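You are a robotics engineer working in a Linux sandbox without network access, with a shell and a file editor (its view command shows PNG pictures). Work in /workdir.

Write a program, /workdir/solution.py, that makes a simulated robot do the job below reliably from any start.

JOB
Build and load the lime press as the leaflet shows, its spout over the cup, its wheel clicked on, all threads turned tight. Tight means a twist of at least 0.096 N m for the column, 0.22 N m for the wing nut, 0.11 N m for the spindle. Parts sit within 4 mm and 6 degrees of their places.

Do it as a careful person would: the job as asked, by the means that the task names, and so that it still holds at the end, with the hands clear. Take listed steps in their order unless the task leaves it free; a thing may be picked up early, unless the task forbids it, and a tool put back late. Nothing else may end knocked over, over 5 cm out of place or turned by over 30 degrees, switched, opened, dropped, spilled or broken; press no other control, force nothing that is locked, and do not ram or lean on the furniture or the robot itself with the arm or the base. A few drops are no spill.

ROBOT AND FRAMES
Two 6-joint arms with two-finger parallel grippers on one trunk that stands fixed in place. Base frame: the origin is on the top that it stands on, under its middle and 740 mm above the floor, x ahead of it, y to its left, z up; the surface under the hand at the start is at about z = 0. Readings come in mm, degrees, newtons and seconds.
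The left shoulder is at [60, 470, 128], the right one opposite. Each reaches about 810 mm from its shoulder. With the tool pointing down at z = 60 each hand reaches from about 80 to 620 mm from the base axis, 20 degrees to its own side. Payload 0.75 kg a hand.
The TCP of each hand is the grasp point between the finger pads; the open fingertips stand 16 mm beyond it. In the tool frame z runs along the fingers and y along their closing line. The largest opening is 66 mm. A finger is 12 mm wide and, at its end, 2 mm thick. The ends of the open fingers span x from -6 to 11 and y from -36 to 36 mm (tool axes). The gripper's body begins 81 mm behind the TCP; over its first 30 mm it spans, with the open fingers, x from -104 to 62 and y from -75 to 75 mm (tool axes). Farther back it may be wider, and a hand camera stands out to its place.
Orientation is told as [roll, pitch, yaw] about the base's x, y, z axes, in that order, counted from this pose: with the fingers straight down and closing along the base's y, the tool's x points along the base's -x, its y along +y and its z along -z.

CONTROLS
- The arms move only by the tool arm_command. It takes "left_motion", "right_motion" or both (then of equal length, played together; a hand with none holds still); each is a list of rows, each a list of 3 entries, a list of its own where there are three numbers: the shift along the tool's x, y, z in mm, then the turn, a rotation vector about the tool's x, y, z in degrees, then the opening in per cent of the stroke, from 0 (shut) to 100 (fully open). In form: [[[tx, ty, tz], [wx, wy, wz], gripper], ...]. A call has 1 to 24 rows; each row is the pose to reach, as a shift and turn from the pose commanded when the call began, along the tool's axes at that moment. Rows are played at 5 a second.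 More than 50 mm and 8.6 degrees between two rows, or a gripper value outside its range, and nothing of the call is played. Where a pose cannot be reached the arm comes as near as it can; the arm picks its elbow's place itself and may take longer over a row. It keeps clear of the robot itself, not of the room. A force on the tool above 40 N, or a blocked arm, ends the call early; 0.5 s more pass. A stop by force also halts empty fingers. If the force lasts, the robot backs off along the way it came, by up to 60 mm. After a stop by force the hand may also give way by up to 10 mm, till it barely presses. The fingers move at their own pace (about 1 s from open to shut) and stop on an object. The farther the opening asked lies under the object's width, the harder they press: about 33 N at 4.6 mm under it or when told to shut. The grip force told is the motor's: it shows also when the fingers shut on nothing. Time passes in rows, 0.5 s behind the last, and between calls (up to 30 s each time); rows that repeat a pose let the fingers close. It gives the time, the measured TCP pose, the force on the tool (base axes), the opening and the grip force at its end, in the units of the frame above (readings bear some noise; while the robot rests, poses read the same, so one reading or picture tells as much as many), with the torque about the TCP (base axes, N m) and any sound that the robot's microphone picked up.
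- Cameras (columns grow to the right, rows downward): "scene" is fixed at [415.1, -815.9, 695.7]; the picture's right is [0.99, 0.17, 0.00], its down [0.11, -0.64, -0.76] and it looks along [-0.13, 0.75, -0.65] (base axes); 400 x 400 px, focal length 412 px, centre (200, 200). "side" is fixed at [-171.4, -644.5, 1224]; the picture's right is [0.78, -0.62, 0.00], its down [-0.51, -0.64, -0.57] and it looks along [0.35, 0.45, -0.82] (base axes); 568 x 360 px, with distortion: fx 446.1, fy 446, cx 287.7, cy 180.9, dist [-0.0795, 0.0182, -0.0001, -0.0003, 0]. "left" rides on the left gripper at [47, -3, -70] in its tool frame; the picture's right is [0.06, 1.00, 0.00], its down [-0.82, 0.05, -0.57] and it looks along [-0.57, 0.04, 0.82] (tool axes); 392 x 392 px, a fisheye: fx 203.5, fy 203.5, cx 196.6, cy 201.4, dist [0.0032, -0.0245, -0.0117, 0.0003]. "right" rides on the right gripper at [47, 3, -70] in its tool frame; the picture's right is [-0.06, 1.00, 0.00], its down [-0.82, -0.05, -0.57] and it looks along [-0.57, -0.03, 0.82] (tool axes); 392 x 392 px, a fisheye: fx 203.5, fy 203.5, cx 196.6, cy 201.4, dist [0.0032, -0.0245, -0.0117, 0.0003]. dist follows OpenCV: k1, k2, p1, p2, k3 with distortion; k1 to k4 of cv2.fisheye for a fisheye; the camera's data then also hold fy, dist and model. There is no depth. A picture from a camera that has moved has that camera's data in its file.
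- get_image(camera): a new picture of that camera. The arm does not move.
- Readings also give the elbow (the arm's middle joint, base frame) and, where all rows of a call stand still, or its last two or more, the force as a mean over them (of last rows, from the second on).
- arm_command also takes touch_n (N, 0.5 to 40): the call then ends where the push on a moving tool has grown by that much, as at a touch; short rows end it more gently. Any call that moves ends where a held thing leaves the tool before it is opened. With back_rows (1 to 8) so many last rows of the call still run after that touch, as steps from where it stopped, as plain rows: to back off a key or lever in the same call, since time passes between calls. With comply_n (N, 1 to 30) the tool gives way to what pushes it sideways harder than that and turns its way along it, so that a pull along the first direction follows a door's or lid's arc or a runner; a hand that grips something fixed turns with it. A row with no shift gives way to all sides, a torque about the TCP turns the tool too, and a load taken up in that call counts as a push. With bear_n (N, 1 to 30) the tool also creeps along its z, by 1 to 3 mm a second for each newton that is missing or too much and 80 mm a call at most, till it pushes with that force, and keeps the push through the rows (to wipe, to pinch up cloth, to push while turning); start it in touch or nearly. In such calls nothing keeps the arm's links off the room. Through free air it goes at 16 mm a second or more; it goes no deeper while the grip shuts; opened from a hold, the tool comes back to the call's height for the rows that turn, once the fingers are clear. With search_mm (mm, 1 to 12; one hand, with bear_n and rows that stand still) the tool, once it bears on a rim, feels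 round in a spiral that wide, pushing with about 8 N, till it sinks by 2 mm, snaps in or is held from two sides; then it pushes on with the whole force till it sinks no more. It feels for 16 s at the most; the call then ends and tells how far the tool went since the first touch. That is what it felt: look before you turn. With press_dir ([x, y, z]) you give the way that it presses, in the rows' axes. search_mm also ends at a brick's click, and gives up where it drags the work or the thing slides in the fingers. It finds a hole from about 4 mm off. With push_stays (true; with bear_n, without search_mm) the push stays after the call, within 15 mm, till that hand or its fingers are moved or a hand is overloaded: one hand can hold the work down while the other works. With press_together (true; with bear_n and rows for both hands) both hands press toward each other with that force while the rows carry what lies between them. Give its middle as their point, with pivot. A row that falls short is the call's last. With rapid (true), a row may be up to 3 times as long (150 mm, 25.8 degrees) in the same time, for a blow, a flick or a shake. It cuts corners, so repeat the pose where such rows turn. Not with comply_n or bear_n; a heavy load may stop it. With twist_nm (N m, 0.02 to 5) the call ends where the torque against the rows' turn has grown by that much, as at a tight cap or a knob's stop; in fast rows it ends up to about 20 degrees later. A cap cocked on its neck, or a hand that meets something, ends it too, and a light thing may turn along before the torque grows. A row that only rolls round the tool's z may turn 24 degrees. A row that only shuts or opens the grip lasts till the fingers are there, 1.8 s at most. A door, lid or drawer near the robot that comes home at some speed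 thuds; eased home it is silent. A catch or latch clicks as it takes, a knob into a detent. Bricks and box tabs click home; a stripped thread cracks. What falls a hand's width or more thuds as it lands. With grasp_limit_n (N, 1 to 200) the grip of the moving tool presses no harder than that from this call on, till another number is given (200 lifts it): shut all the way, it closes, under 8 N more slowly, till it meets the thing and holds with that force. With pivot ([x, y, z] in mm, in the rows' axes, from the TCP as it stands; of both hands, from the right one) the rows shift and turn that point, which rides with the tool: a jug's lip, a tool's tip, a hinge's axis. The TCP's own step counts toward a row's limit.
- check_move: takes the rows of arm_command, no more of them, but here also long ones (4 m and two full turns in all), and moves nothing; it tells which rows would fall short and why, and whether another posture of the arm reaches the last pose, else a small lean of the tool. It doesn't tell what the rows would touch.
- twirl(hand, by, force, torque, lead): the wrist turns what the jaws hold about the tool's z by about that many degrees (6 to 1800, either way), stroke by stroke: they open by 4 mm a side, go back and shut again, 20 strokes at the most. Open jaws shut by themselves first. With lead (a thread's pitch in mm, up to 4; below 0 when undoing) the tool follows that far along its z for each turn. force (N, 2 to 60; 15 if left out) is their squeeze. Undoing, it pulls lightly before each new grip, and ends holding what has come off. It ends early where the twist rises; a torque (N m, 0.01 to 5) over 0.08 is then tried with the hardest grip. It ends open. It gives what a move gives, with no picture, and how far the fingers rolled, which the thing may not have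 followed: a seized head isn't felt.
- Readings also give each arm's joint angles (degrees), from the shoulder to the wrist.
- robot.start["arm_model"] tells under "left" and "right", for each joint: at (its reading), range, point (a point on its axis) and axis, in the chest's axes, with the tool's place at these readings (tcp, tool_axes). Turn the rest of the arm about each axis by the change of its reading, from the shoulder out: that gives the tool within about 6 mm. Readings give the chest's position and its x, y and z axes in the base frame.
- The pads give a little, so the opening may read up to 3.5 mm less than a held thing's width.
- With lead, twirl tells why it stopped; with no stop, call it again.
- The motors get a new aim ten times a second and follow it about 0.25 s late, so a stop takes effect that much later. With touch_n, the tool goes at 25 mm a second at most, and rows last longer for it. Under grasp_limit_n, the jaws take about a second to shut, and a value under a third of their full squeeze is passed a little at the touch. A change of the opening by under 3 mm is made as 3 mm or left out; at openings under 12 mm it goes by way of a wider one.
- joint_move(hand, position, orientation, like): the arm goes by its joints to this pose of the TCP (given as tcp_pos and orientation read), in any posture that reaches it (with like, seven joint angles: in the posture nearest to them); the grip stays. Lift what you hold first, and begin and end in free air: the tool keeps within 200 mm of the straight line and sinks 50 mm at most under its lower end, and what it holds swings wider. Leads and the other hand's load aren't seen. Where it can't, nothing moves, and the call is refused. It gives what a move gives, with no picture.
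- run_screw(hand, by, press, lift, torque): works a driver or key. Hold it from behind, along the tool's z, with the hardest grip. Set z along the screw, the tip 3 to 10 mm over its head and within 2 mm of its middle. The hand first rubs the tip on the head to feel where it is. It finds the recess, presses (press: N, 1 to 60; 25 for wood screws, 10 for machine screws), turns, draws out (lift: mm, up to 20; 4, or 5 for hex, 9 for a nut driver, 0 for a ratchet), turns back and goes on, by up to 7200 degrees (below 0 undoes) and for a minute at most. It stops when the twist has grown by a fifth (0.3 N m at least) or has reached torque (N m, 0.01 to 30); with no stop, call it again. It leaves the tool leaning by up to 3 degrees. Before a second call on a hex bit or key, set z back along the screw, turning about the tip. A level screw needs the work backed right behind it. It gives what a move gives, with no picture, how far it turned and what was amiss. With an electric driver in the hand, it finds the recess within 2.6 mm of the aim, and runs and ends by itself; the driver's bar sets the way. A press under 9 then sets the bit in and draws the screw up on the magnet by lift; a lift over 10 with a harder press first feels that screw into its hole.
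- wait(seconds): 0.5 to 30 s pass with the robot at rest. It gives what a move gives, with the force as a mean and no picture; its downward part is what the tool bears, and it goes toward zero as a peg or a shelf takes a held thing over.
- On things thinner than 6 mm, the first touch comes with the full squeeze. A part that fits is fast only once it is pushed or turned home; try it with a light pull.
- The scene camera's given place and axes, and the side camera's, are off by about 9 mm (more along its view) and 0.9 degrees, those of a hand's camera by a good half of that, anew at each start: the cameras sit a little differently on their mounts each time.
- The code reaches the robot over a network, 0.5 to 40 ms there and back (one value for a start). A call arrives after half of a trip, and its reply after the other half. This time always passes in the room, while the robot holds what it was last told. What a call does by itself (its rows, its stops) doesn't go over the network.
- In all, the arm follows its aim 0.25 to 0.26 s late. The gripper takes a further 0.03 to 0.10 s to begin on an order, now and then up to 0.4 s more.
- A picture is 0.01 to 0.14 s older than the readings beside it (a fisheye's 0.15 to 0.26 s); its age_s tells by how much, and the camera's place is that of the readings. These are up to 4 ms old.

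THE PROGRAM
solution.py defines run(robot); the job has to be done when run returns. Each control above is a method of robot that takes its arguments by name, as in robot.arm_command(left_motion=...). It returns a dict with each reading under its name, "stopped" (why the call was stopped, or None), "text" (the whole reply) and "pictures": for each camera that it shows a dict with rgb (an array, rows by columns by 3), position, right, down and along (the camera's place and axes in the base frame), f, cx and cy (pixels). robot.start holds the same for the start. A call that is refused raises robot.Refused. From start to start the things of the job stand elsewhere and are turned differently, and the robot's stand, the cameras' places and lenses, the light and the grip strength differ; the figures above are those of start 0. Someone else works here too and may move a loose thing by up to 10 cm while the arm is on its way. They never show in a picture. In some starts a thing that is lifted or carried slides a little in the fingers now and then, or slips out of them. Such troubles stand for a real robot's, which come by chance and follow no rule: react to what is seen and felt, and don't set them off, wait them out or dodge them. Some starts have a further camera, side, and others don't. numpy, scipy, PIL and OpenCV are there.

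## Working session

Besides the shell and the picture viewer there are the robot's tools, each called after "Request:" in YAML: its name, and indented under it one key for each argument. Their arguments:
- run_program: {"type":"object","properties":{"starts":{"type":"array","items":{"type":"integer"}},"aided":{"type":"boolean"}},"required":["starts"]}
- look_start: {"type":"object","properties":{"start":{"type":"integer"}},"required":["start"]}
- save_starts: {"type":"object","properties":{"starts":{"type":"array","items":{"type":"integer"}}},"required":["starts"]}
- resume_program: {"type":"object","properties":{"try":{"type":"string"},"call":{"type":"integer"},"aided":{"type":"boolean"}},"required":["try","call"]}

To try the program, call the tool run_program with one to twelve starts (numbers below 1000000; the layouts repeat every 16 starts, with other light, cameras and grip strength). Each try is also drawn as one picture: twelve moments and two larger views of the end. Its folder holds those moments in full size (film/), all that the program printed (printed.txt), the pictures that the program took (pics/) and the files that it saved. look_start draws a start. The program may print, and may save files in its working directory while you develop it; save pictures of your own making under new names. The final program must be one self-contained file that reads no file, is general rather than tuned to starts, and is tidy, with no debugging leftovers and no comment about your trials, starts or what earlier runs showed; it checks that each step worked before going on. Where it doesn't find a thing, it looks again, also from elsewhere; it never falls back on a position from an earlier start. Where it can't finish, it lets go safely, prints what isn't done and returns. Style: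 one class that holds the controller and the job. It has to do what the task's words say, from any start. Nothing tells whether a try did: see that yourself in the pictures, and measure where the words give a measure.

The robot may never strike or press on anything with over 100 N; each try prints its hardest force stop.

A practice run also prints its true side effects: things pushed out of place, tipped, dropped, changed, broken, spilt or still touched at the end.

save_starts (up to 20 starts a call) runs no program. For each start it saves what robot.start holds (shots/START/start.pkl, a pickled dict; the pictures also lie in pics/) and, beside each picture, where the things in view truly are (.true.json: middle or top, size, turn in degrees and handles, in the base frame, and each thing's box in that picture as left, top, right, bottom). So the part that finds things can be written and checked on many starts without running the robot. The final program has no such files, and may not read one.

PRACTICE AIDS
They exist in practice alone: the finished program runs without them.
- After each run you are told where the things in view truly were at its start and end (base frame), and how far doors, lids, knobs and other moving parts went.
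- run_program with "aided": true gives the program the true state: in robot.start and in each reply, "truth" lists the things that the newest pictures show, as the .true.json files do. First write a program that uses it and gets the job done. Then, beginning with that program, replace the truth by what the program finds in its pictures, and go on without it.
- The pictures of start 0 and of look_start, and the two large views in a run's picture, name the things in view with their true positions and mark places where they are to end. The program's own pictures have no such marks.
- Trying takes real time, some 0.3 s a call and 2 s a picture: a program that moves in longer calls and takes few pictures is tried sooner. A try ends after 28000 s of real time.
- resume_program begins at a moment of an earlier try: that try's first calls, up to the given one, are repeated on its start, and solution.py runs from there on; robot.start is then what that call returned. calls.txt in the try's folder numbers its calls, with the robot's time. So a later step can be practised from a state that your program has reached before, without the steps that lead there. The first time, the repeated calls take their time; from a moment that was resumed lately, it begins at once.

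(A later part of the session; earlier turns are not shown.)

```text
  stroke 7 gone 179 left 4.4 M 0.06 w 28.2 [-2.  -0.4  7.7] ([23.0, 1.0, 196.0], 24.0, 0)
  stroke 8 gone 179 left 1.9 M 0.02 w 28.2 [0.2 0.1 0.2] ([23.0, 1.0, 193.0], -156.0, 0)
  [1810 2089s] stopped in row 16 (left hand): the torque grew by the amount asked
  stroke 9 gone 167 left 0.0 M -0.20 w 28.5 [0.9 1.4 2.1] ([23.0, 1.0, 191.0], 37.0, 0)
  tight [0.17, 0.2, 0.23, 0.35, 0.24] w 27.0 ([23.0, 1.0, 191.0], 22.0, 0)
TRUE spindle ([23.0, 1.0, 191.0], 22.0, 0) [([356.0, 20.0, 30.0], -90.0, 0)]
== mark 1826 t=2107 wall=2547 spindle
  measure wheel [ 320.3 -322.6   21.3] [0.0, 0.0, 1.0] support 0.95 colour 0.86
  plan wheel right lean 30 w 56 cost 15
  last look 0.95 0.99 [ 0.3  0.1  0.2  0.4  0.8 -0.2] [ 0.2  0.1  0.3  0.1 -0.  -0.1]
  grasp [ 0.7 -0.  -0.5 -0.1 -0.1  0.2] w 54.2 f 32.3 [-0.1, 1.2, 6.5]
  hold 0.95 129 [-0.1 -0.  -0.2 -0.   0.4 -0. ]
  poke [0. 0.] at [ 0.4  0.2 16.7] reached 8.8 of 12.0 [4.1, 5.7, 2.9]
  press 8 [0.4 0.9 1.2] [3.3, -4.5, 8.2] False
  press 14 [0.4 1.1 1.2] [2.6, -3.8, 15.0] False
  press 20 [0.6 1.5 0.6] [0.2, -1.4, 20.7] False
  [1870 2167s] heard: snap
  press 25 [0.9 0.7 0.6] [0.0, -0.4, 28.3] True
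  inspect wheel 0.74 0.84 [1.  0.1] [ 1.  -0.1  0.1  0.7  0. ]
TRUE wheel  [([356.0, 20.0, 30.0], -90.0, 0)]
== mark 1878 t=2176 wall=2635 wheel
                                                                                                                                                                                                                                                                                                                                                                                                                                                                                                                                                                                                                                                                                                                            
ALL DONE

start 2: the program ran to its end; ended at 1334 s after 1022 calls; force stops 0; side effects: none; picture: runs/031_start2/film.png
truly, at the start (base frame, mm): red press base middle [306.0, -30.0, 30.0], turned -90.0 degrees; blue juice cup middle [221.0, 305.0, 28.0], turned -90.0 degrees; juice pan middle [436.0, 290.0, 24.0], turned 146.0 degrees; black drain disc middle [292.0, 307.0, 14.0], turned -100.0 degrees; steel basket middle [415.0, 165.0, 41.0], turned -63.0 degrees; lime slice middle [127.0, 263.0, 6.0], turned -168.0 degrees; lime slice middle [226.0, 148.0, 16.0], turned 130.0 degrees; wooden plunger middle [313.0, 165.0, 38.0], turned -90.0 degrees; red crossbar middle [346.0, -291.0, 31.0], turned -94.0 degrees; washer middle [287.0, -199.0, 22.0], turned -94.0 degrees; washer middle [227.0, -195.0, 22.0], turned -94.0 degrees; column middle [421.0, -211.0, 94.0], turned -94.0 degrees; wing nut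 middle [282.0, -267.0, 20.0], turned -94.0 degrees; column middle [417.0, -271.0, 94.0], turned -94.0 degrees; wing nut middle [203.0, -371.0, 18.0], turned -89.0 degrees; spindle middle [453.0, -307.0, 15.0], turned 51.0 degrees
truly, at the end (base frame, mm): red press base middle [306.0, -30.0, 30.0], turned -90.0 degrees; blue juice cup middle [261.0, -29.0, 36.0], turned -74.0 degrees; juice pan middle [320.0, -30.0, 66.0], turned -91.0 degrees; black drain disc middle [329.0, -29.0, 67.0], turned -129.0 degrees; steel basket middle [329.0, -30.0, 94.0], turned -76.0 degrees; lime slice middle [331.0, -30.0, 77.0], turned -154.0 degrees; lime slice middle [331.0, -31.0, 89.0], turned 140.0 degrees; wooden plunger middle [330.0, -30.0, 123.0], turned -93.0 degrees; red crossbar middle [329.0, -31.0, 165.0], turned -90.0 degrees; washer middle [320.0, -118.0, 170.0], turned -68.0 degrees; washer middle [328.0, 39.0, 170.0], turned -136.0 degrees; column middle [328.0, 40.0, 102.0], turned -64.0 degrees; wing nut middle [282.0, -267.0, 20.0], turned -94.0 degrees; column middle [328.0, -100.0, 102.0], turned -82.0 degrees; wing nut middle [202.0, -369.0, 18.0], turned -89.0 degrees; spindle middle [453.0, -307.0, 15.0], turned 51.0 degrees
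16 colour 0.02
  measure washer [291.8 572.   37.5] [0.19, 0.22, 0.96] support 0.29 colour 0.73
  measure washer [283.1 562.6  24.3] [0.0, 0.0, 1.0] support 0.28 colour 0.06
the washer is not to be found.
  measure washer [182.9 568.2  22.7] [0.16, 0.21, 0.96] support 0.15 colour 0.08
  measure washer [ 82.1 590.4  23.7] [-0.0, -0.27, 0.96] support 0.17 colour 0.98
  measure washer [140.6 588.5  21.2] [0.0, 0.0, 1.0] support 0.10 colour 1.00
  measure washer [386.9 577.    5. ] [-0.02, 0.31, 0.95] support 0.19 colour 0.06
  measure washer [531.9 566.4  23. ] [-0.19, 0.2, 0.96] support 0.12 colour 0.05
  measure washer [492.5 575.3  37.6] [-0.0, -0.0, 1.0] support 0.12 colour 0.67
  measure washer [545.7 577.2   5.8] [-0.02, 0.29, 0.96] support 0.22 colour 0.05
  measure washer [442.4 597.3  27.7] [-0.0, -0.0, 1.0] support 0.62 colour 0.07
  measure washer [438.7 593.6  12.6] [0.26, -0.0, 0.97] support 0.27 colour 0.88
  measure washer [238.9 585.3  21.5] [-0.0, -0.0, 1.0] support 0.11 colour 0.47
  measure washer [120.  586.4  31.3] [0.19, -0.17, 0.97] support 0.25 colour 0.55
  measure washer [152.4 518.3  14.2] [-0.23, -0.18, 0.96] support 0.31 colour 0.50
  measure washer [208.9 568.   20.8] [0.0, 0.3, 0.95] support 0.19 colour 0.04
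  measure washer [350.1 592.7  14.8] [-0.03, -0.07, 1.0] support 0.17 colour 1.00
  measure washer [220.4 582.9  21.1] [0.0, 0.29, 0.96] support 0.14 colour 0.95
  measure washer [108.2 590.2  13.4] [0.0, -0.0, 1.0] support 0.23 colour 1.00
  measure washer [353.5 588.2  24.2] [0.0, -0.0, 1.0] support 0.20 colour 1.00
  measure washer [242.7  59.7   2.2] [0.0, 0.0, 1.0] support 0.47 colour 0.00
  measure washer [236.4  56.8  15. ] [0.0, -0.0, 1.0] support 0.25 colour 0.00
the washer is not to be found.
                                                                                                                                                                                                                                                                                                                                                                                                                                                                                                                                                                                                                                                                                                                            
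FAILED the washer cannot be fitted

start 11: the program ran to its end; ended at 938 s after 682 calls; force stops 0; side effects: none; picture: runs/031_start11/film.png
truly, at the start (base frame, mm): red press base middle [356.0, 20.0, 30.0], turned -90.0 degrees; blue juice cup middle [262.0, 419.0, 18.0], turned 0.0 degrees; juice pan middle [496.0, 355.0, 24.0], turned -46.0 degrees; black drain disc middle [354.0, 370.0, 14.0], turned 5.0 degrees; steel basket middle [470.0, 215.0, 41.0], turned -98.0 degrees; lime slice middle [193.0, 381.0, 6.0], turned -63.0 degrees; lime slice middle [276.0, 198.0, 16.0], turned 130.0 degrees; wooden plunger middle [363.0, 215.0, 38.0], turned -90.0 degrees; red crossbar middle [406.0, -253.0, 31.0], turned -89.0 degrees; washer middle [339.0, -166.0, 22.0], turned -89.0 degrees; washer middle [279.0, -167.0, 22.0], turned -89.0 degrees; column middle [474.0, -166.0, 94.0], turned -89.0 degrees; wing nut middle [393.0, -368.0, 18.0], turned -5.0 degrees; column middle [475.0, -226.0, 94.0], turned -89.0 degrees; wing nut middle [230.0, -301.0, 8.0], turned -20.0 degrees; spindle middle [517.0, -293.0, 15.0], turned -104.0 degrees
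truly, at the end (base frame, mm): red press base middle [356.0, 20.0, 30.0], turned -90.0 degrees; blue juice cup middle [309.0, 21.0, 36.0], turned -16.0 degrees; juice pan middle [370.0, 20.0, 66.0], turned -90.0 degrees; black drain disc middle [379.0, 21.0, 67.0], turned -41.0 degrees; steel basket middle [379.0, 22.0, 94.0], turned -126.0 degrees; lime slice middle [193.0, 381.0, 6.0], turned -63.0 degrees; lime slice middle [378.0, 19.0, 77.0], turned 127.0 degrees; wooden plunger middle [363.0, 215.0, 38.0], turned -90.0 degrees; red crossbar middle [406.0, -253.0, 31.0], turned -89.0 degrees; washer middle [339.0, -166.0, 22.0], turned -89.0 degrees; washer middle [279.0, -167.0, 22.0], turned -89.0 degrees; column middle [474.0, -166.0, 94.0], turned -89.0 degrees; wing nut middle [393.0, -368.0, 18.0], turned -5.0 degrees; column middle [475.0, -226.0, 94.0], turned -89.0 degrees; wing nut middle [230.0, -301.0, 8.0], turned -20.0 degrees; spindle middle [517.0, -293.0, 15.0], turned -104.0 degrees
5
  measure basket [-41.2 274.6  41.4] [-0.36, 0.01, 0.93] support 0.06 colour 0.17
  measure basket [-27.6 389.6  30. ] [0.04, 0.03, 1.0] support 0.14 colour 0.17
  measure basket [143.8 369.7  42.7] [-0.02, -0.02, 1.0] support 0.18 colour 0.00
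  measure basket [ 37.6 301.7  19.9] [0.31, 0.01, 0.95] support 0.15 colour 0.00
  measure basket [141.4 363.6  53.3] [0.0, -0.0, 1.0] support 0.12 colour 0.01
  measure basket [ 26.5 254.2  20. ] [0.33, -0.0, 0.95] support 0.11 colour 0.00
  measure basket [154.9 465.6  33.8] [-0.26, -0.05, 0.96] support 0.11 colour 0.36
  measure basket [ -58.3 -285.3   38.7] [-0.22, -0.07, 0.97] support 0.07 colour 0.13
  measure basket [   5.4 -390.7   35.8] [-0.07, 0.28, 0.96] support 0.20 colour 0.38
  measure basket [  20.2 -363.7   52.1] [-0.02, 0.25, 0.97] support 0.09 colour 0.14
  measure basket [ 307.3 -562.8   51.1] [0.0, 0.0, 1.0] support 0.09 colour 0.16
  measure basket [ 180.8 -543.5   35.1] [-0.25, -0.24, 0.94] support 0.13 colour 0.19
  measure basket [ 281.6 -583.    65.3] [-0.16, 0.29, 0.94] support 0.10 colour 0.36
  measure basket [ 290.9 -566.1   22.7] [0.2, 0.09, 0.98] support 0.12 colour 0.00
  measure basket [ 148.5 -533.    35.1] [-0.19, -0.08, 0.98] support 0.28 colour 0.10
  measure basket [ 53.1 -84.5  52. ] [-0.19, -0.16, 0.97] support 0.07 colour 0.05
  measure basket [ 11.1 -79.8  53.1] [0.02, 0.35, 0.94] support 0.13 colour 0.38
  measure basket [ -37.4 -132.1   20.6] [-0.04, 0.33, 0.94] support 0.13 colour 0.16
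  measure basket [ 47.3 -55.   34.1] [0.1, -0.12, 0.99] support 0.20 colour 0.32
  measure basket [ 49.8 -58.4  54. ] [-0.0, 0.0, 1.0] support 0.22 colour 0.30
  measure basket [ 50.  -58.6  29.3] [-0.0, 0.0, 1.0] support 0.18 colour 0.31
the basket is not to be found.
                                                                                                                                                                                                                                                                                                                                                                                                                                                                                                                                                                                                                                                                                                                            
FAILED the lime cannot be fitted
```

```bash
cd /workdir; awk 'NR%5==0{print $1,$4,$8,$9}' /tmp/mon.txt | head -20; for s in 0 3 4 10 14 6 7 13 2 11; do echo $s $(grep -v "^ \|^TRUE\|^==" runs/031_start$s/printed.txt | tr '\n' ' ' | cut -c1-700); done
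```

```text
01:19:30 1810 2174 5.12
01:24:30 2178 1806 1.32
01:29:30 2041 1943 0.31
01:34:31 1871 2112 0.70
01:39:42 1603 2381 0.50
01:44:42 1615 2368 0.10
01:49:42 1488 2496 0.39
01:54:42 1518 2466 0.26
01:59:42 926 3058 0.21
02:04:42 759 3224 0.16
02:09:42 345 3638 0.11
0 the nut is not in the fingers. the nut is not in the fingers. the nut is not in the fingers. the nut is not in the fingers. the nut is not in the fingers. the nut is not in the fingers. the nut is not in the fingers. FAILED the nut cannot be fitted
3 ALL DONE
4 the basket is not in the fingers. the column is not on its thread. the nut has slipped out of the fingers. the nut is not in the fingers. the nut is not in the fingers. the nut does not go into its place. the press has been moved. the crossbar is not where it should be. the crossbar is not where it should be. the crossbar is not where it should be. FAILED the nut cannot be fitted
10 ALL DONE
14 the pan does not sit in its place. the pan does not sit in its place. the pan does not sit in its place. the crossbar does not go into its place. the nut is not on its thread. the nut has slipped out of the fingers. the nut is not on its thread. the nut is not in the fingers. the nut is not in the fingers. the nut is not where it was seen. the nut is not to be found. the nut is not where it was seen. the nut is not to be found. FAILED the nut cannot be fitted
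6 the nut is not where it was seen. the nut has slipped out of the fingers. the nut is not in the fingers. the spindle is not on its thread. ALL DONE
7 the cup has slipped out of the fingers. the cup is not to be found. the cup is not to be found. FAILED the cup cannot be fitted
13 the disc does not sit in its place. the nut is not in the fingers. the nut has slipped out of the fingers. the spindle is not on its thread. ALL DONE
2 the washer does not sit in its place. the washer is not to be found. the washer is not to be found. FAILED the washer cannot be fitted
11 the basket does not sit in its place. the basket is not to be found. the basket is not to be found. FAILED the lime cannot be fitted
```

```bash
cd /workdir; head -24 runs/031_start7/printed.txt | cut -c1-200; echo; grep -n "" runs/031_start11/printed.txt | sed -n '28,62p' | cut -c1-200
```

```text
== mark 64 t=97 wall=147 
  measure cup [229.3 334.8  18.8] [-0.0, -0.0, 1.0] support 0.70 colour 0.84
  plan cup left lean 10 w 43.8 cost 8
  last look 0.73 0.76 [ 0.4  0.2  0.4  0.2 -0.5  0.1] [0.2 0.3 0.4 0.2 0.  0.1]
  grasp [-0.3  0.2 -0.3 -0.1 -0.  -0.1] w 43.1 f 8.7 [0.3, -1.1, -0.7]
  [85 122s] stopped in row 6 (left hand): the held thing left the tool
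the cup has slipped out of the fingers.
  measure cup [246.2 382.8  22.9] [-0.37, -0.07, 0.93] support 0.26 colour 0.79
  measure cup [247.7 382.9  22.9] [0.0, -0.0, 1.0] support 0.23 colour 0.80
  measure cup [246.  383.1  23.3] [-0.36, -0.08, 0.93] support 0.26 colour 0.78
  measure cup [247.2 382.5  22.6] [-0.3, -0.09, 0.95] support 0.26 colour 0.81
  measure cup [248.2 379.9  19.3] [-0.3, -0.06, 0.95] support 0.28 colour 0.82
  measure cup [248.  383.1  22.9] [-0.03, -0.16, 0.99] support 0.25 colour 0.80
  measure cup [247.8 383.2  22.9] [0.25, -0.15, 0.96] support 0.27 colour 0.81
  measure cup [247.9 383.1  22.9] [0.25, -0.15, 0.96] support 0.26 colour 0.80
  measure cup [251.8 424.6  35.3] [0.05, -0.35, 0.94] support 0.16 colour 0.16
  measure cup [245.3 379.   24.2] [-0.22, 0.19, 0.96] support 0.28 colour 0.80
  measure cup [242.6 387.1  34.9] [-0.27, -0.17, 0.95] support 0.17 colour 0.65
  measure cup [244.5 378.2  26. ] [-0.23, 0.27, 0.93] support 0.27 colour 0.79
  measure cup [243.9 378.2  25.8] [-0.32, 0.27, 0.91] support 0.28 colour 0.77
  measure cup [245.3 380.1  23.1] [-0.24, 0.26, 0.94] support 0.25 colour 0.80
  measure cup [242.4 381.4  23.7] [0.0, 0.0, 1.0] support 0.19 colour 0.77
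  measure cup [242.8 381.6  23.1] [0.0, -0.0, 1.0] support 0.19 colour 0.79
  measure cup [246.4 380.9  21. ] [-0.27, 0.18, 0.95] support 0.28 colour 0.80

28:TRUE disc ([23.0, 0.0, 67.0], -42.0, 0) [([356.0, 20.0, 30.0], -90.0, 0)]
29:== mark 174 t=236 wall=268 disc
30:  measure basket [468.8 212.1  38.9] [0.0, -0.01, 1.0] support 0.61 colour 0.81
31:  plan basket left lean 10 w 58.4 cost 3
32:  last look 0.57 0.55 [-0.8  0.1  0.6 -0.2  0.1  0.1] [-0.1  0.2  0.4  0.2 -0.1  0. ]
33:  grasp [-0.5  0.1 -0.4  0.1  0.1 -0. ] w 58.5 f 17.1 [1.4, 0.3, -0.3]
34:  hold 0.74 279 [ 0.   0.2  0.2  0.3  1.1 -0.1]
35:  poke [0. 0.] at [-0.2  0.3 13.1] reached 3.2 of 8.0 [0.4, -0.8, 1.1]
36:  inspect basket 0.52 0.55 [1.9 1. ] [ 2.2 -1.3  1.3  1.1  0. ]
37:TRUE basket ([23.0, 1.0, 94.0], -127.0, 0) [([356.0, 20.0, 30.0], -90.0, 0)]
38:== mark 207 t=277 wall=302 basket
39:  measure lime [273.4 195.4  15.6] [0.0, -0.0, 1.0] support 0.91 colour 0.79
40:  plan lime left lean 10 w 45.2 cost 3
41:  last look 0.93 0.95 [ 0.3 -0.2  0.  -0.1 -0.1 -0. ] [ 0.4 -0.4 -0.  -0.3 -0.2 -0. ]
42:  grasp [-0.9  0.3 -0.2  0.1 -0.1 -0.2] w 43.2 f 3.3 [0.2, 1.1, 5.0]
43:  hold 0.70 182 [ 0.1  0.3 -0.1  0.   1.  -0. ]
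44:  inspect lime 0.51 0.49 [3.5 4. ] [ 5.4 -0.2  0.2  0.   0. ]
45:  plan basket left lean 10 w 58.4 cost 3
46:  last look 0.72 0.68 [-0.4 -0.3 -1.3  0.   0.1  0.1] [ 0.4 -0.1  0.1 -0.  -0.2 -0.1]
47:  grasp [ 0.5 -0.5 -0.1  0.   0.   0. ] w 58.5 f 17.6 [3.5, -3.7, 0.2]
48:  hold 0.76 290 [-1.2  0.  -2.8  0.2 -0.3 -0. ]
49:  centre [-2.6 -3.8 -0. ] [-1.8 -3.3 11.5]
50:  poke [0. 0.] at [-0.6  0.1 11.2] reached 2.3 of 8.0 [0.9, -1.8, -0.2]
51:  inspect basket 0.55 0.59 [2.2 2.1] [ 3.1 -1.1  1.1  1.1  0. ]
52:the basket does not sit in its place.
53:  measure basket [377.4  19.3  92.6] [0.02, -0.0, 1.0] support 0.58 colour 0.21
54:  measure basket [327.8  54.5  42.9] [0.0, -0.0, 1.0] support 0.22 colour 0.25
55:  measure basket [330.3  70.5  51.1] [-0.04, 0.2, 0.98] support 0.23 colour 0.18
56:  measure basket [340.1  90.1  53. ] [-0.05, 0.06, 1.0] support 0.22 colour 0.02
57:  measure basket [323.6 -37.9  23.7] [0.07, 0.11, 0.99] support 0.30 colour 0.12
58:  measure basket [346.9  88.6  36.7] [0.28, 0.05, 0.96] support 0.25 colour 0.02
59:  measure basket [354.8  87.2  31.3] [0.09, -0.03, 1.0] support 0.18 colour 0.02
60:  measure basket [45.7 88.6 49.8] [-0.16, -0.21, 0.96] support 0.08 colour 0.08
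61:  measure basket [-50.5 157.   31.3] [-0.33, -0.04, 0.94] support 0.14 colour 0.54
62:  measure basket [-34.  161.7  61.6] [-0.01, -0.36, 0.93] support 0.20 colour 0.45
```

```bash
cd /workdir; f(){ awk '/mark .* washer/{n++} n>=2' runs/031_start$1/printed.txt | grep -v "^   *$" | head -$2 | cut -c1-170; }; echo START 4; f 4 90; echo START 14; f 14 75
```

```text
START 4
== mark 956 t=1256 wall=1365 washer
  measure nut [ 199.2 -267.4    9.8] [-0.32, 0.95, 0.01] support 0.55 colour 0.97
  plan nut right lean -15 w 9.6 cost 11
  last look 0.54 0.59 [0.7 0.2 0.5 0.2 0.2 1.7] [ 0.3  0.2 -0.3  0.   0.   0.5]
  grasp [-0.2 -0.   1.6  0.2 -0.2  0.1] w 9.8 f 33.7 [-0.6, -0.7, 6.1]
  [1024 1281s] stopped in row 5 (right hand): the held thing left the tool
the nut has slipped out of the fingers.
  measure nut [ 189.1 -297.3   12.1] [0.0, -0.0, 1.0] support 0.71 colour 0.96
  measure nut [ 189.  -297.2   12. ] [-0.0, -0.0, 1.0] support 0.74 colour 0.96
  plan nut right lean 46 w 39 cost 27
  last look 0.75 0.89 [-0.4  0.1 -0.6  0.5 -0.3 -0.4] [-0.2 -0.9 -0.5  0.   0.1  0.1]
  grasp [-0.   0.1 -0.4 -0.   0.2  0.1] w 38.2 f 32.6 [-0.7, 1.6, -0.6]
  hold 0.87 91 [-0.9 -0.2  1.3 -0.  -0.  -0.1]
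  poke [0. 0.] at [-0.   0.6 17.8] reached 8.8 of 14.0 [2.6, 9.0, 2.1]
  wind nut left lean 0.3 start -15 friction 0.05
  stroke 0 gone 174 left 6.9 M 0.09 w 14.8 [-2.4  0.8  0.3] ([23.0, 70.0, 188.0], -24.0, 0)
  stroke 1 gone 179 left 6.3 M 0.09 w 14.8 [-1.6  0.4 -1.4] ([23.0, 70.0, 188.0], 159.0, 0)
  stroke 2 gone 179 left 5.7 M 0.08 w 14.8 [-1.9  0.9  0.3] ([23.0, 70.0, 187.0], -8.0, 0)
  stroke 3 gone 179 left 5.0 M 0.08 w 14.8 [-2.5  0.8 -1.2] ([23.0, 70.0, 187.0], 173.0, 0)
  stroke 4 gone 179 left 4.4 M 0.11 w 14.8 [-2.8  1.2  1.7] ([22.0, 69.0, 186.0], -5.0, 0)
  stroke 5 gone 179 left 3.8 M 0.10 w 14.8 [-0.6  0.4 -1.3] ([22.0, 69.0, 185.0], 176.0, 0)
  stroke 6 gone 180 left 3.2 M 0.10 w 14.8 [-1.5  1.1 -0. ] ([21.8, 70.4, 185.0], -4.0, 0)
  stroke 7 gone 180 left 2.5 M 0.11 w 14.8 [ 1.1  0.5 -1.4] ([21.8, 70.4, 184.0], 176.0, 0)
  stroke 8 gone 179 left 1.9 M 0.10 w 14.8 [-1.2  0.1 -1. ] ([21.8, 70.4, 183.0], -3.0, 0)
  stroke 9 gone 179 left 1.3 M 0.05 w 14.8 [-1.6  0.3 -0.8] ([21.8, 70.4, 183.0], 178.0, 0)
  stroke 10 gone 179 left 0.7 M 0.12 w 14.8 [-2.2  0.2 -1.7] ([21.8, 70.4, 182.0], -2.0, 0)
  stroke 11 gone 180 left 0.0 M 0.10 w 14.8 [-2.   0.2 -1.5] ([21.8, 70.4, 182.0], 178.0, 0)
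  [1198 1533s] stopped in row 9 (left hand): the torque grew by the amount asked
  stroke 12 gone 87 left 0.0 M -0.10 w 14.8 [-1.5 -1.2 -0. ] ([21.8, 70.4, 181.0], 92.0, 0)
  tight [0.16, 0.22, 0.18, 0.1, 0.25, 0.29, 0.34] w 14.8 ([21.8, 70.4, 181.0], 83.0, 0)
TRUE nut ([21.8, 70.4, 181.0], 83.0, 0) [([357.0, 71.0, 30.0], -91.0, 0)]
== mark 1216 t=1554 wall=1745 nut
  measure nut [ 389.1 -500.2    8.5] [1.0, -0.07, 0.01] support 0.62 colour 0.99
  plan nut right lean 0 w 9.6 cost 8
  last look 0.60 0.75 [-0.  -0.8  0.3  0.5  0.1 -0.4] [ 0.  -0.5 -0.7  0.1  0.  -0.4]
  grasp [-0.2  0.3  0.2  0.   0.2 -0.1] w 9.8 f 32.7 [-1.9, 1.2, -0.3]
  measure nut [ 389.1 -498.3    8.1] [1.0, -0.06, -0.0] support 0.62 colour 0.98
  plan nut right lean 0 w 9.6 cost 8
  last look 0.66 0.84 [-0.1 -0.6 -0.5  0.4  0.  -0.1] [-0.2 -0.3 -0.5  0.1  0.  -0.1]
  grasp [-0.4 -0.3 -0.6 -0.3  0.2  0.1] w 9.8 f 32.8 [1.7, -1.5, -1.1]
  measure nut [ 387.7 -499.4    8.1] [1.0, -0.02, 0.0] support 0.67 colour 0.98
  plan nut right lean 56 w 38 cost 66
  last look 0.66 0.71 [ 0.2  0.  -0.5 -0.1 -0.  -0.3] [ 0.   0.2 -0.6  0.  -0.  -0.2]
  grasp [ 0.8 -0.2  0.2 -0.2 -0.5 -0.1] w 0.0 f 25.3 [3.4, -1.2, 9.5]
the nut is not in the fingers.
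  measure nut [ 382.9 -498.5    6.5] [0.3, 0.95, 0.06] support 0.22 colour 0.49
  measure nut [ 365.9 -508.     7.5] [0.48, -0.88, -0.01] support 0.60 colour 0.98
  measure nut [ 365.9 -507.8    7.9] [0.48, -0.88, 0.01] support 0.71 colour 0.98
  plan nut right lean -15 w 9.6 cost 10
  last look 0.73 0.78 [ 0.3  0.1  0.3 -0.   0.1 -0.2] [ 0.2 -0.1  0.4 -0.   0.  -0.1]
  grasp [-0.2  0.4 -0.3 -0.1  0.1  0.2] w 9.8 f 33.0 [0.3, -0.2, 8.1]
  measure nut [ 388.2 -497.2    8.6] [0.99, -0.12, 0.0] support 0.64 colour 0.99
  plan nut right lean 0 w 9.6 cost 8
  last look 0.70 0.80 [ 0.3 -0.1 -0.2  0.1 -0.1  1. ] [ 0.1  0.2 -0.   0.  -0.   0.2]
  grasp [-0.7 -0.3 -0.8  0.1 -0.2 -0. ] w 9.8 f 33.3 [-0.5, 0.5, 2.8]
  measure nut [ 388.5 -500.     8. ] [1.0, -0.05, 0.02] support 0.66 colour 0.99
  plan nut right lean 75 w 38 cost 72
  last look 0.73 0.85 [-0.1 -0.   0.1 -0.  -0.3 -0.1] [-0.1 -0.1 -0.1  0.  -0.  -0.1]
  grasp [ 0.3 -0.4 -1.3 -0.   0.1  0.1] w 2.3 f 32.8 [1.3, -4.0, 10.8]
the nut is not in the fingers.
  measure nut [ 382.3 -504.4    9.5] [-0.67, 0.74, 0.02] support 0.01 colour 0.00
  measure nut [ 348.  -482.6    3.1] [-0.74, 0.67, -0.0] support 0.54 colour 0.88
  measure nut [ 347.8 -483.4    5.9] [-0.75, 0.65, -0.12] support 0.52 colour 0.92
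  plan nut right lean -90 w 39 cost 33
  last look 0.52 0.49 [ 0.1 -0.  -0.2 -0.1 -0.2 -0.4] [ 0.  -0.   0.1 -0.  -0.  -0.2]
  grasp [-0.2 -0.1 -0.2  0.  -0.  -0.1] w 38.2 f 32.9 [1.0, -0.8, 0.5]
  hold 0.58 89 [-0.5 -0.2 -2.1 -0.3 -3.   0.5]
  poke [0. 0.] at [-1.2  0.5 16. ] reached 15.4 of 14.0 [-0.9, 0.8, 7.4]
  poke [1.3 0.7] at [ 0.1  0.7 17.9] reached 15.4 of 14.0 [1.0, 1.7, 7.4]
  poke [0.  1.5] at [ 0.2  1.6 18.2] reached 11.5 of 14.0 [0.8, 1.2, 3.1]
  poke [-1.3  0.7] at [-0.9  0.8 14.3] reached 14.0 of 14.0 [1.4, 2.6, 5.0]
  poke [-1.3 -0.8] at [-1.3 -1.2 18. ] reached 15.4 of 14.0 [1.3, 0.7, 4.9]
  poke [-0.  -1.5] at [ 0.2 -1.9 17.8] reached 15.7 of 14.0 [-1.6, -0.4, 6.0]
  poke [ 1.3 -0.8] at [ 1.2 -0.4 16.1] reached 15.6 of 14.0 [0.7, 1.5, 7.4]
  poke [1.5 2.6] at [ 1.6  3.  17.4] reached 12.9 of 14.0 [-0.6, -0.2, 4.7]
  poke [0. 3.] at [ 0.   3.1 17.1] reached 11.3 of 14.0 [-2.6, -0.3, 2.3]
  poke [-1.5  2.6] at [-2.3  2.3 15.2] reached 11.8 of 14.0 [0.1, -1.5, 4.9]
  poke [-2.6  1.5] at [-2.8  1.5 17.3] reached 13.6 of 14.0 [-0.3, 2.5, 4.2]
  poke [-3.  0.] at [-2.2  0.3 17. ] reached 14.8 of 14.0 [-0.3, -0.6, 6.4]
  poke [-2.6 -1.5] at [-2.9 -0.6 17. ] reached 15.0 of 14.0 [-1.8, 0.1, 5.8]
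  poke [-1.5 -2.6] at [-1.3 -2.8 17.8] reached 15.8 of 14.0 [-0.5, -0.2, 4.7]
  poke [-0. -3.] at [-0.1 -2.8 17.5] reached 16.0 of 14.0 [0.9, 0.7, 3.8]
  poke [ 1.5 -2.6] at [ 1.1 -3.  17.8] reached 15.7 of 14.0 [1.0, 0.3, 6.4]
  poke [ 2.6 -1.5] at [ 1.6 -1.5 16.3] reached 15.5 of 14.0 [-2.6, -0.4, 7.3]
  poke [ 3. -0.] at [ 2.7  0.8 16.5] reached 15.4 of 14.0 [-2.1, -1.2, 5.4]
  poke [2.6 1.5] at [ 2.8  1.2 16.8] reached 15.1 of 14.0 [1.7, 0.9, 6.1]
the nut does not go into its place.
  hold 0.54 88 [-0.5 -0.2  1.3 -0.2 -0.9  0.7]
  poke [0. 0.] at [-0.1 -0.  16.3] reached 14.8 of 14.0 [0.4, 0.0, 7.0]
  poke [1.3 0.7] at [ 2.3  1.7 18.7] reached 14.7 of 14.0 [1.4, 2.0, 7.1]
START 14
== mark 916 t=1224 wall=1278 washer
  measure nut [ 274.  -329.2   23.5] [-0.0, 0.0, 1.0] support 0.71 colour 0.90
  plan nut right lean 20 w 15.6 cost 11
  last look 0.74 0.82 [ 0.4  0.  -0.4 -0.1 -0.3 -0.2] [ 0.2  0.   0.  -0.   0.1 -0.1]
  grasp [-0.4  0.7 -0.7 -0.2  0.1  0.3] w 14.8 f 33.0 [-0.4, -0.9, 4.0]
  hold 0.76 79 [ 0.2 -0.4  0.7  0.7  0.8 -0.4]
  poke [0. 0.] at [-0.4 -0.1 16.9] reached 8.8 of 14.0 [3.4, 7.1, 0.3]
  wind nut right lean 7.5 start -5 friction 0.03
  stroke 0 gone 164 left 6.9 M 0.07 w 14.6 [-1.1  1.2 -3.5] ([22.0, 70.0, 188.0], 87.0, 0)
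  stroke 1 gone 180 left 6.3 M 0.05 w 14.6 [-1.2  2.5  0.3] ([22.0, 70.0, 188.0], -90.0, 0)
  stroke 2 gone 179 left 5.7 M 0.06 w 14.6 [-0.8  0.5 -2.2] ([22.0, 70.0, 187.0], 93.0, 0)
  missed 35.0 [-0.9  0.7 -3.1]
  missed 34.7 [-0.7 -0.5 -4.3]
  missed 38.1 [-1.9 -1.5  5.9]
  missed 33.9 [-0.1  0.9 -8.7]
  [1011 1342s] right hand out of reach, approached as far as the arm can: row 4 (row 4: the arm is stretched; short by 8.0 mm and 1.0 degrees)
the nut is not on its thread.
  measure nut [379.2  -8.2 183. ] [-0.0, -0.0, 1.0] support 0.31 colour 0.47
  measure nut [451.4  97.1  13.6] [0.16, 0.19, 0.97] support 0.21 colour 0.31
  measure nut [443.8  82.1  33.5] [-0.04, -0.02, 1.0] support 0.21 colour 0.28
  measure nut [ -37.5 -191.2    9.4] [0.27, 0.01, 0.96] support 0.03 colour 0.00
  measure nut [  22.1 -338.    36.4] [-0.22, 0.18, 0.96] support 0.33 colour 0.02
  measure nut [ -36.8 -196.5   29.2] [0.26, 0.0, 0.96] support 0.02 colour 0.00
  measure nut [  26.4 -348.1   32.8] [0.0, -0.0, 1.0] support 0.29 colour 0.03
  measure nut [  19.9 -366.    20.2] [0.17, 0.19, 0.97] support 0.32 colour 0.02
  measure nut [-59.4 170.6   8.6] [0.22, 0.2, 0.95] support 0.13 colour 0.00
  measure nut [-44.6 180.1  37.1] [-0.0, -0.0, 1.0] support 0.07 colour 0.00
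  measure nut [ 295.5 -566.9    8.8] [0.51, -0.86, 0.03] support 0.00 colour 0.00
  measure nut [ 345.7 -484.4   29. ] [1.0, 0.03, -0.08] support 0.29 colour 0.07
  measure nut [ 353.2 -483.2   34.9] [-0.16, -0.18, 0.97] support 0.28 colour 0.03
  measure nut [ 288.9 -531.4   27.8] [0.0, -0.26, 0.97] support 0.00 colour 0.00
  measure nut [ 381.  -395.7   32.8] [0.17, -0.19, 0.97] support 0.26 colour 0.06
  measure nut [ 387.3 -472.5   33.2] [-0.0, -0.0, 1.0] support 0.21 colour 0.03
  measure nut [ 292.9 -555.2   11.2] [0.0, 0.0, 1.0] support 0.00 colour 0.00
  measure nut [ 359.5 -471.1   27.2] [0.0, -0.0, 1.0] support 0.23 colour 0.02
  measure nut [ 320.5 -571.    18.6] [-0.18, -0.18, 0.97] support 0.00 colour 0.00
  measure nut [ 334.4 -324.9   23.7] [0.0, -0.0, 1.0] support 0.74 colour 0.90
  measure nut [ 334.3 -325.    23.8] [0.0, 0.0, 1.0] support 0.76 colour 0.91
  plan nut right lean 10 w 39 cost 32
  last look 0.66 0.58 [ 0.   0.1 -0.1  0.1  0.1 -0.2] [ 0.1  0.1 -0.2  0.   0.  -0.1]
  grasp [ 0.7  0.3  1.4  0.2 -0.3 -0.2] w 38.1 f 32.7 [0.9, 0.6, 0.4]
  hold 0.73 90 [ 0.6 -0.3  0.6  0.7  1.7 -0.9]
  poke [0. 0.] at [-1.   1.  16.9] reached 16.8 of 14.0 [0.0, 3.6, 15.8]
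  poke [1.3 0.7] at [-0.2  2.4 16.7] reached 13.1 of 14.0 [-1.8, 2.9, 11.6]
  [1228 1608s] stopped in row 3 (right hand): the held thing left the tool
the nut has slipped out of the fingers.
  measure nut [376.6  -8.4 188.9] [-0.0, -0.0, 1.0] support 0.62 colour 0.73
  inspect nut 0.63 0.67 [-0.7  1.3] [ 1.5 -0.   0.   0.   0. ]
  wind nut right lean 7.7 start -134 friction 0.03
  stroke 0 gone 180 left 6.4 M 0.13 w 15.1 [-0.5  0.7 -4. ] ([22.0, 70.0, 187.0], 5.0, 0)
  stroke 1 gone 179 left 5.8 M 0.09 w 14.8 [ 0.1  0.4 -3.6] ([22.0, 70.0, 186.0], 177.0, 0)
  stroke 2 gone 179 left 5.2 M 0.11 w 14.8 [-1.8 -0.2 -2.6] ([22.0, 70.0, 186.0], -5.0, 0)
  stroke 3 gone 179 left 4.6 M 0.08 w 15.1 [-2.  -0.4 -0.7] ([22.0, 70.0, 185.0], 175.0, 0)
  stroke 4 gone 179 left 3.9 M 0.11 w 14.6 [-3.5 -1.   4.9] ([22.0, 70.0, 184.0], -3.0, 0)
  stroke 5 gone 180 left 3.3 M 0.10 w 14.8 [-1.9 -0.8  2.1] ([22.0, 70.0, 184.0], 177.0, 0)
  stroke 6 gone 179 left 2.7 M 0.10 w 14.8 [-1.3 -0.7 -1.8] ([22.0, 70.0, 183.0], -2.0, 0)
  stroke 7 gone 179 left 2.1 M 0.12 w 14.8 [-0.4 -0.4 -2.2] ([22.0, 70.0, 182.0], 178.0, 0)
  stroke 8 gone 179 left 1.4 M 0.13 w 14.8 [-1.2 -0.5 -2.2] ([22.0, 70.0, 182.0], -2.0, 0)
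  [1337 1772s] stopped in row 13 (right hand): the torque grew by the amount asked
  stroke 9 gone 131 left 1.0 M -0.13 w 14.6 [-1.4 -0.9  0.9] ([22.0, 70.0, 181.0], -132.0, 0)
  tight [0.21, 0.28, 0.24, 0.15, 0.14, 0.11, 0.11, 0.16, 0.13, 0.21, 0.19, 0.16, 0.16, 0.28, 0.35] w 15.1 ([22.0, 70.0, 181.0], -140.0, 0)
TRUE nut ([22.0, 70.0, 181.0], -140.0, 0) [([356.0, -80.0, 30.0], -90.0, 0)]
== mark 1356 t=1788 wall=1943 nut
  measure nut [ 327.2 -327.     3. ] [-0.0, 0.0, 1.0] support 0.01 colour 0.00
  measure nut [ 325.7 -248.5   18.9] [-0.0, -0.0, 1.0] support 0.26 colour 0.07
  measure nut [ 399.8 -297.    12.8] [-0.16, -0.23, 0.96] support 0.63 colour 0.08
  measure nut [ 400.9 -295.6   10.2] [-0.0, -0.0, 1.0] support 0.47 colour 0.03
  measure nut [ 508.6 -404.     3.8] [-0.0, 0.0, 1.0] support 0.45 colour 0.00
  measure nut [ 402.9 -292.7   15.1] [-0.01, 0.01, 1.0] support 0.50 colour 0.09
  measure nut [ 640.2 -470.3    5.8] [0.0, -0.0, 1.0] support 0.15 colour 0.01
  measure nut [ 396.9 -302.4   23.4] [0.0, -0.39, 0.92] support 0.23 colour 0.03
  measure nut [ 156.3 -146.8    7.8] [-0.32, -0.95, 0.02] support 0.79 colour 0.86
  plan nut right lean 0 w 9.6 cost 5
  last look 0.72 0.69 [-0.1 -0.2  0.2  0.4 -0.3 -0.5] [-0.3 -0.1 -0.3  0.1 -0.1 -0.2]
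  grasp [ 0.2 -0.   0.5 -0.2 -0.  -0.1] w 9.8 f 33.1 [-0.6, 0.3, -0.3]
```

```bash
cd /workdir; f(){ awk '/mark .* washer/{n++} n>=2' runs/031_start$1/printed.txt | grep -v "^   *$" | grep -v "colour 0.[0-3]" | sed -n $2p | cut -c1-150; }; echo START 14; f 14 52,85; echo START 6; f 6 1,200 | grep -v "stroke [1-9]\|last look" | head -50; echo START 13; f 13 1,200| grep -v "stroke [1-9]\|last look" | head -50
```

```text
START 14
  last look 0.61 0.71 [ 0.1 -0.2  0.2  0.5  0.3  0.6] [ 0.1 -0.   0.   0.1  0.1  0.3]
  grasp [-0.1 -0.4 -1.7 -0.1  0.3 -0.2] w 9.8 f 33.0 [0.6, 0.8, 8.0]
  measure nut [ 258.6 -318.1   11.8] [-0.8, 0.55, -0.24] support 0.51 colour 0.76
  measure nut [ 259.3 -320.9   18.1] [-0.58, 0.65, -0.49] support 0.71 colour 0.94
  plan nut right lean 90 w 39 cost 40
  last look 0.69 0.81 [-0.3 -0.1  0.2 -0.5 -0.1  0.8] [-0.3 -0.2 -0.7 -0.   0.   0.5]
  grasp [-0.5 -0.2  1.6 -0.  -0.3  0. ] w 38.1 f 32.7 [-5.9, -0.6, 15.2]
  hold 0.73 98 [-0.5 -1.   1.4  0.8 -3.6 -2.6]
  bar 0.38 252 [ 2.1 -7.5  0.8 -0. ]
  poke [0. 0.] at [ 0.3 -0.4 17.4] reached 17.0 of 14.0 [-0.1, -2.2, 10.3]
  poke [1.3 0.7] at [ 2.2  1.6 17.3] reached 15.0 of 14.0 [-0.9, -2.9, 7.6]
  poke [0.  1.5] at [-0.2  1.9 17.9] reached 10.1 of 14.0 [-0.8, -4.6, 6.5]
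  [1608 1991s] heard: thud
  wind nut right lean 0.3 start 14 friction 0.04
  missed 11.2 [0.2 0.2 1.5]
  missed 11.2 [-1.1  0.2  1.1]
  missed 11.2 [2.2 0.3 0.2]
  missed 11.2 [-0.4  0.7  2.7]
the nut is not on its thread.
  measure nut [ 397.9 -177.3   28.8] [0.18, -0.98, 0.02] support 0.52 colour 0.75
  measure nut [ 399.  -178.    28.4] [0.15, -0.99, -0.0] support 0.64 colour 0.91
  measure nut [ 398.8 -178.4   28.9] [0.19, -0.98, -0.06] support 0.63 colour 0.92
  plan nut right lean -15 w 9.6 cost 21
  last look 0.59 0.59 [ 0.   0.4 -0.3  0.   0.1 -0.1] [ 0.   0.  -0.8  0.   0.  -0. ]
  grasp [ 0.5  0.7  0.1 -0.1 -0.1 -0.1] w 9.8 f 32.4 [3.4, 2.3, 0.2]
  measure nut [ 277.8 -342.4   20.3] [0.97, -0.24, 0.02] support 0.58 colour 0.96
  plan nut right lean 0 w 9.6 cost 6
  last look 0.63 0.71 [-0.3 -0.   0.4  0.1 -0.1 -1.3] [-0.2 -0.1 -0.3  0.1 -0.  -0.4]
  grasp [-0.1  1.   1.1  0.1  0.  -0.5] w 9.8 f 32.8 [1.1, 0.8, 0.7]
  measure nut [ 273.4 -344.1   21.2] [0.92, 0.4, 0.02] support 0.53 colour 0.95
  plan nut right lean 56 w 38 cost 70
  last look 0.58 0.69 [ 0.8 -0.6 -0.7 -0.2  0.2  4.1] [ 0.2  0.1  0.  -0.   0.   0.7]
  grasp [ 0.9  0.5  1.5 -0.  -0.1  0.4] w 0.0 f 24.5 [-1.0, 3.8, 11.2]
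the nut is not in the fingers.
START 6
== mark 823 t=1068 wall=1105 washer
  measure nut [ 442.8 -361.    15.5] [0.99, -0.12, -0.03] support 0.41 colour 0.85
  measure nut [ 440.7 -357.7    7.6] [1.0, -0.04, -0.0] support 0.45 colour 0.78
  measure nut [ 440.4 -357.1    7. ] [1.0, 0.0, -0.06] support 0.46 colour 0.73
  plan nut right lean 0 w 9.6 cost 35
the nut is not where it was seen.
  measure nut [ 443.5 -361.5   14.7] [0.96, -0.25, -0.09] support 0.45 colour 0.90
  plan nut right lean -15 w 9.6 cost 18
  grasp [ 0.3  0.9 -0.1 -0.1 -0.2  0.1] w 11.4 f 29.9 [0.8, -0.1, 6.1]
  measure nut [ 421.  -413.5    7.6] [1.0, -0.1, -0.0] support 0.66 colour 0.80
  plan nut right lean -15 w 9.6 cost 10
  grasp [-0.8 -0.2 -0.9 -0.   0.3 -0.1] w 9.9 f 30.4 [-0.4, 2.0, 6.7]
  measure nut [ 423.8 -405.4    7.1] [0.82, -0.57, 0.0] support 0.72 colour 0.98
  plan nut right lean 56 w 38 cost 67
  grasp [-0.   0.4 -1.6 -0.  -0.  -0.2] w 37.0 f 30.1 [-0.2, 1.0, 5.3]
  [1006 1178s] stopped in row 3 (right hand): the held thing left the tool
the nut has slipped out of the fingers.
  measure nut [ 423.7 -395.2    6.8] [0.83, -0.56, -0.05] support 0.39 colour 0.76
  measure nut [ 426.7 -391.     7.6] [0.53, -0.85, 0.02] support 0.73 colour 0.98
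  measure nut [ 426.9 -391.     7.4] [0.51, -0.86, 0.02] support 0.72 colour 0.98
  measure nut [ 427.  -391.     7.6] [0.52, -0.86, 0.0] support 0.73 colour 0.98
  plan nut right lean 15 w 9.6 cost 9
  grasp [0.6 0.5 0.5 0.1 0.1 0.1] w 9.7 f 30.6 [-0.4, 0.7, 0.6]
  measure nut [ 424.6 -406.7    7.4] [0.8, -0.6, 0.02] support 0.76 colour 0.99
  plan nut right lean -15 w 9.6 cost 8
  grasp [-0.3  0.1 -0.4 -0.   0.   0.1] w 9.9 f 30.0 [1.3, -0.3, 7.7]
  measure nut [ 422.5 -408.7    7.9] [0.84, -0.54, 0.04] support 0.63 colour 0.76
  plan nut right lean 56 w 38 cost 70
  grasp [ 0.4 -0.2 -1.5  0.5 -0.3  0.1] w 0.0 f 21.4 [1.6, -0.5, 2.9]
the nut is not in the fingers.
  measure nut [ 416.5 -399.3    0.9] [0.5, 0.81, 0.3] support 0.36 colour 0.54
  measure nut [ 412.6 -393.5    7.7] [1.0, 0.02, 0.03] support 0.69 colour 0.79
  measure nut [ 412.7 -393.2    7.3] [1.0, 0.02, -0.0] support 0.69 colour 0.83
  measure nut [ 412.8 -393.1    7.2] [1.0, 0.02, -0.01] support 0.71 colour 0.82
  plan nut right lean -15 w 9.6 cost 10
  grasp [ 0.4  0.6 -0.9  0.3 -0.4  0.2] w 9.9 f 29.9 [-1.3, -0.4, 3.4]
  measure nut [ 425.3 -405.3    6.9] [0.83, -0.56, 0.01] support 0.71 colour 0.99
  plan nut right lean 15 w 9.6 cost 10
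  grasp [-0.4  0.6 -1.5  0.1 -0.1  0.1] w 9.9 f 29.9 [0.7, 0.1, 5.9]
  measure nut [ 424.4 -407.6    7.4] [0.81, -0.58, 0.02] support 0.78 colour 0.99
  plan nut right lean 75 w 38 cost 75
  grasp [ 1.6  0.1 -1.6  0.  -0.3  0.2] w 37.6 f 30.4 [-0.8, -0.7, 4.3]
  hold 0.66 105 [-0.8 -0.3  1.1  0.2  0.2 -0.1]
  poke [0. 0.] at [ 0.2  0.1 17.8] reached 9.4 of 14.0 [-0.8, -0.5, 2.5]
  wind nut left lean 0.5 start 10 friction 0.03
  stroke 0 gone 150 left 7.0 M 0.06 w 15.2 [ 2.1 -0.2  1.3] ([22.0, 70.0, 188.0], 151.0, 0)
  missed 20.7 [-2.2  1.2 -4.8]
  missed 20.2 [-3.   1.4 -2.9]
  bar 0.39 280 [-1.4 -0.5 -0.2 -0.2]
  [1438 1592s] stopped in row 15 (left hand): the torque grew by the amount asked
START 13
== mark 729 t=931 wall=1009 washer
  measure nut [ 194.8 -317.     9.8] [0.79, -0.61, -0.04] support 0.80 colour 0.98
  plan nut right lean -15 w 9.6 cost 9
  grasp [-0.2 -0.1 -0.6 -0.   0.2  0. ] w 9.9 f 33.0 [-1.4, -1.3, 0.6]
  measure nut [ 368.4 -470.6    7.6] [1.0, -0.01, 0.01] support 0.66 colour 0.99
  plan nut right lean 0 w 9.6 cost 8
  grasp [-0.2  0.  -1.  -0.4 -0.   0. ] w 9.9 f 33.0 [1.5, 0.4, -0.5]
  measure nut [ 370.  -469.5    7.4] [1.0, 0.01, 0.0] support 0.82 colour 0.98
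  plan nut right lean 56 w 38 cost 65
  grasp [-0.4  0.3 -0.7 -0.2 -0.1  0.1] w 10.8 f 32.9 [-2.9, 2.2, 5.3]
the nut is not in the fingers.
  measure nut [ 361.4 -465.1   11. ] [-0.67, -0.74, -0.06] support 0.32 colour 0.55
  measure nut [ 355.8 -456.5    7.2] [0.61, 0.79, 0.07] support 0.67 colour 0.98
  measure nut [ 355.5 -456.3    6.7] [0.61, 0.79, 0.04] support 0.83 colour 0.98
  plan nut right lean -15 w 9.6 cost 10
  grasp [ 0.4  0.7 -1.4  0.4 -0.  -0.1] w 9.9 f 33.1 [0.8, 1.1, 5.9]
  measure nut [ 395.2 -474.8   13. ] [-0.04, -0.36, 0.93] support 0.39 colour 0.84
  measure nut [ 399.7 -471.6    6. ] [0.86, 0.13, -0.5] support 0.79 colour 0.96
  measure nut [ 399.8 -471.5    5.8] [0.85, 0.15, -0.51] support 0.82 colour 0.96
  plan nut right lean 90 w 39 cost 33
  grasp [-0.3  0.2 -0.  -0.1 -0.1 -0.3] w 38.1 f 32.8 [1.4, -0.3, -0.8]
  measure nut [ 407.2 -438.6    6.9] [1.0, 0.06, 0.01] support 0.75 colour 0.98
  plan nut right lean 75 w 38 cost 73
  grasp [ 0.1  0.6 -2.1  0.1 -0.3 -0.3] w 37.2 f 32.7 [-0.1, 0.0, 7.6]
  [1048 1121s] heard: thud / stopped in row 23 (right hand): the held thing left the tool
the nut has slipped out of the fingers.
  measure nut [ 262.6 -108.     9.4] [-1.0, -0.04, 0.01] support 0.75 colour 0.91
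  measure nut [ 262.1 -107.5   10.1] [-1.0, -0.04, 0.01] support 0.71 colour 0.90
  plan nut right lean 15 w 9.6 cost 14
  grasp [-0.3 -0.3 -1.2 -0.1  0.   0.2] w 9.9 f 33.0 [0.5, 2.2, 4.9]
  measure nut [ 410.  -437.9    7.2] [1.0, 0.06, -0.02] support 0.71 colour 0.98
  plan nut right lean 0 w 9.6 cost 8
  grasp [ 0.6 -0.4 -1.2 -0.2  0.2  0.1] w 9.9 f 32.9 [0.4, -0.8, 1.7]
  measure nut [ 449.2 -479.1    6. ] [0.49, -0.87, -0.01] support 0.36 colour 0.73
  measure nut [ 455.1 -468.2   24.2] [0.0, 0.0, 1.0] support 0.37 colour 0.89
  measure nut [ 368.1 -482.2   10.6] [0.0, 0.0, 1.0] support 0.83 colour 0.97
  plan nut right lean 38 w 39 cost 17
  grasp [-0.9  0.3 -1.6  0.1  0.2  0.2] w 38.1 f 33.3 [1.0, -0.6, 0.2]
  hold 0.91 88 [-1.1 -0.   1.2 -0.5 -0.8  0.1]
  poke [0. 0.] at [ 0.3 -0.2 17.1] reached 8.5 of 14.0 [3.4, 6.4, 0.6]
  wind nut left lean 0.4 start -21 friction 0.05
  stroke 0 gone 179 left 6.9 M 0.10 w 14.9 [-0.5 -0.3  4.2] ([23.0, 70.0, 188.0], 151.0, 0)
  [1313 1448s] stopped in row 3 (left hand): the torque grew by the amount asked
  tight [0.18, 0.22, 0.22, 0.14, 0.12, 0.28, 0.36] w 14.9 ([22.0, 70.0, 181.0], -41.0, 0)
TRUE nut ([22.0, 70.0, 181.0], -41.0, 0) [([356.0, 20.0, 30.0], -90.0, 0)]
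== mark 1324 t=1457 wall=1643 nut
  measure nut [ 331.7 -218.3   21.8] [-0.0, -0.0, 1.0] support 0.82 colour 0.94
  plan nut right lean 10 w 39 cost 6
  grasp [-0.2 -0.6 -0.7 -0.2  0.2 -0.2] w 38.1 f 32.7 [1.6, 2.0, 0.1]
  hold 0.77 88 [ 0.4  0.   2.  -0.7  1.3 -0.3]
```

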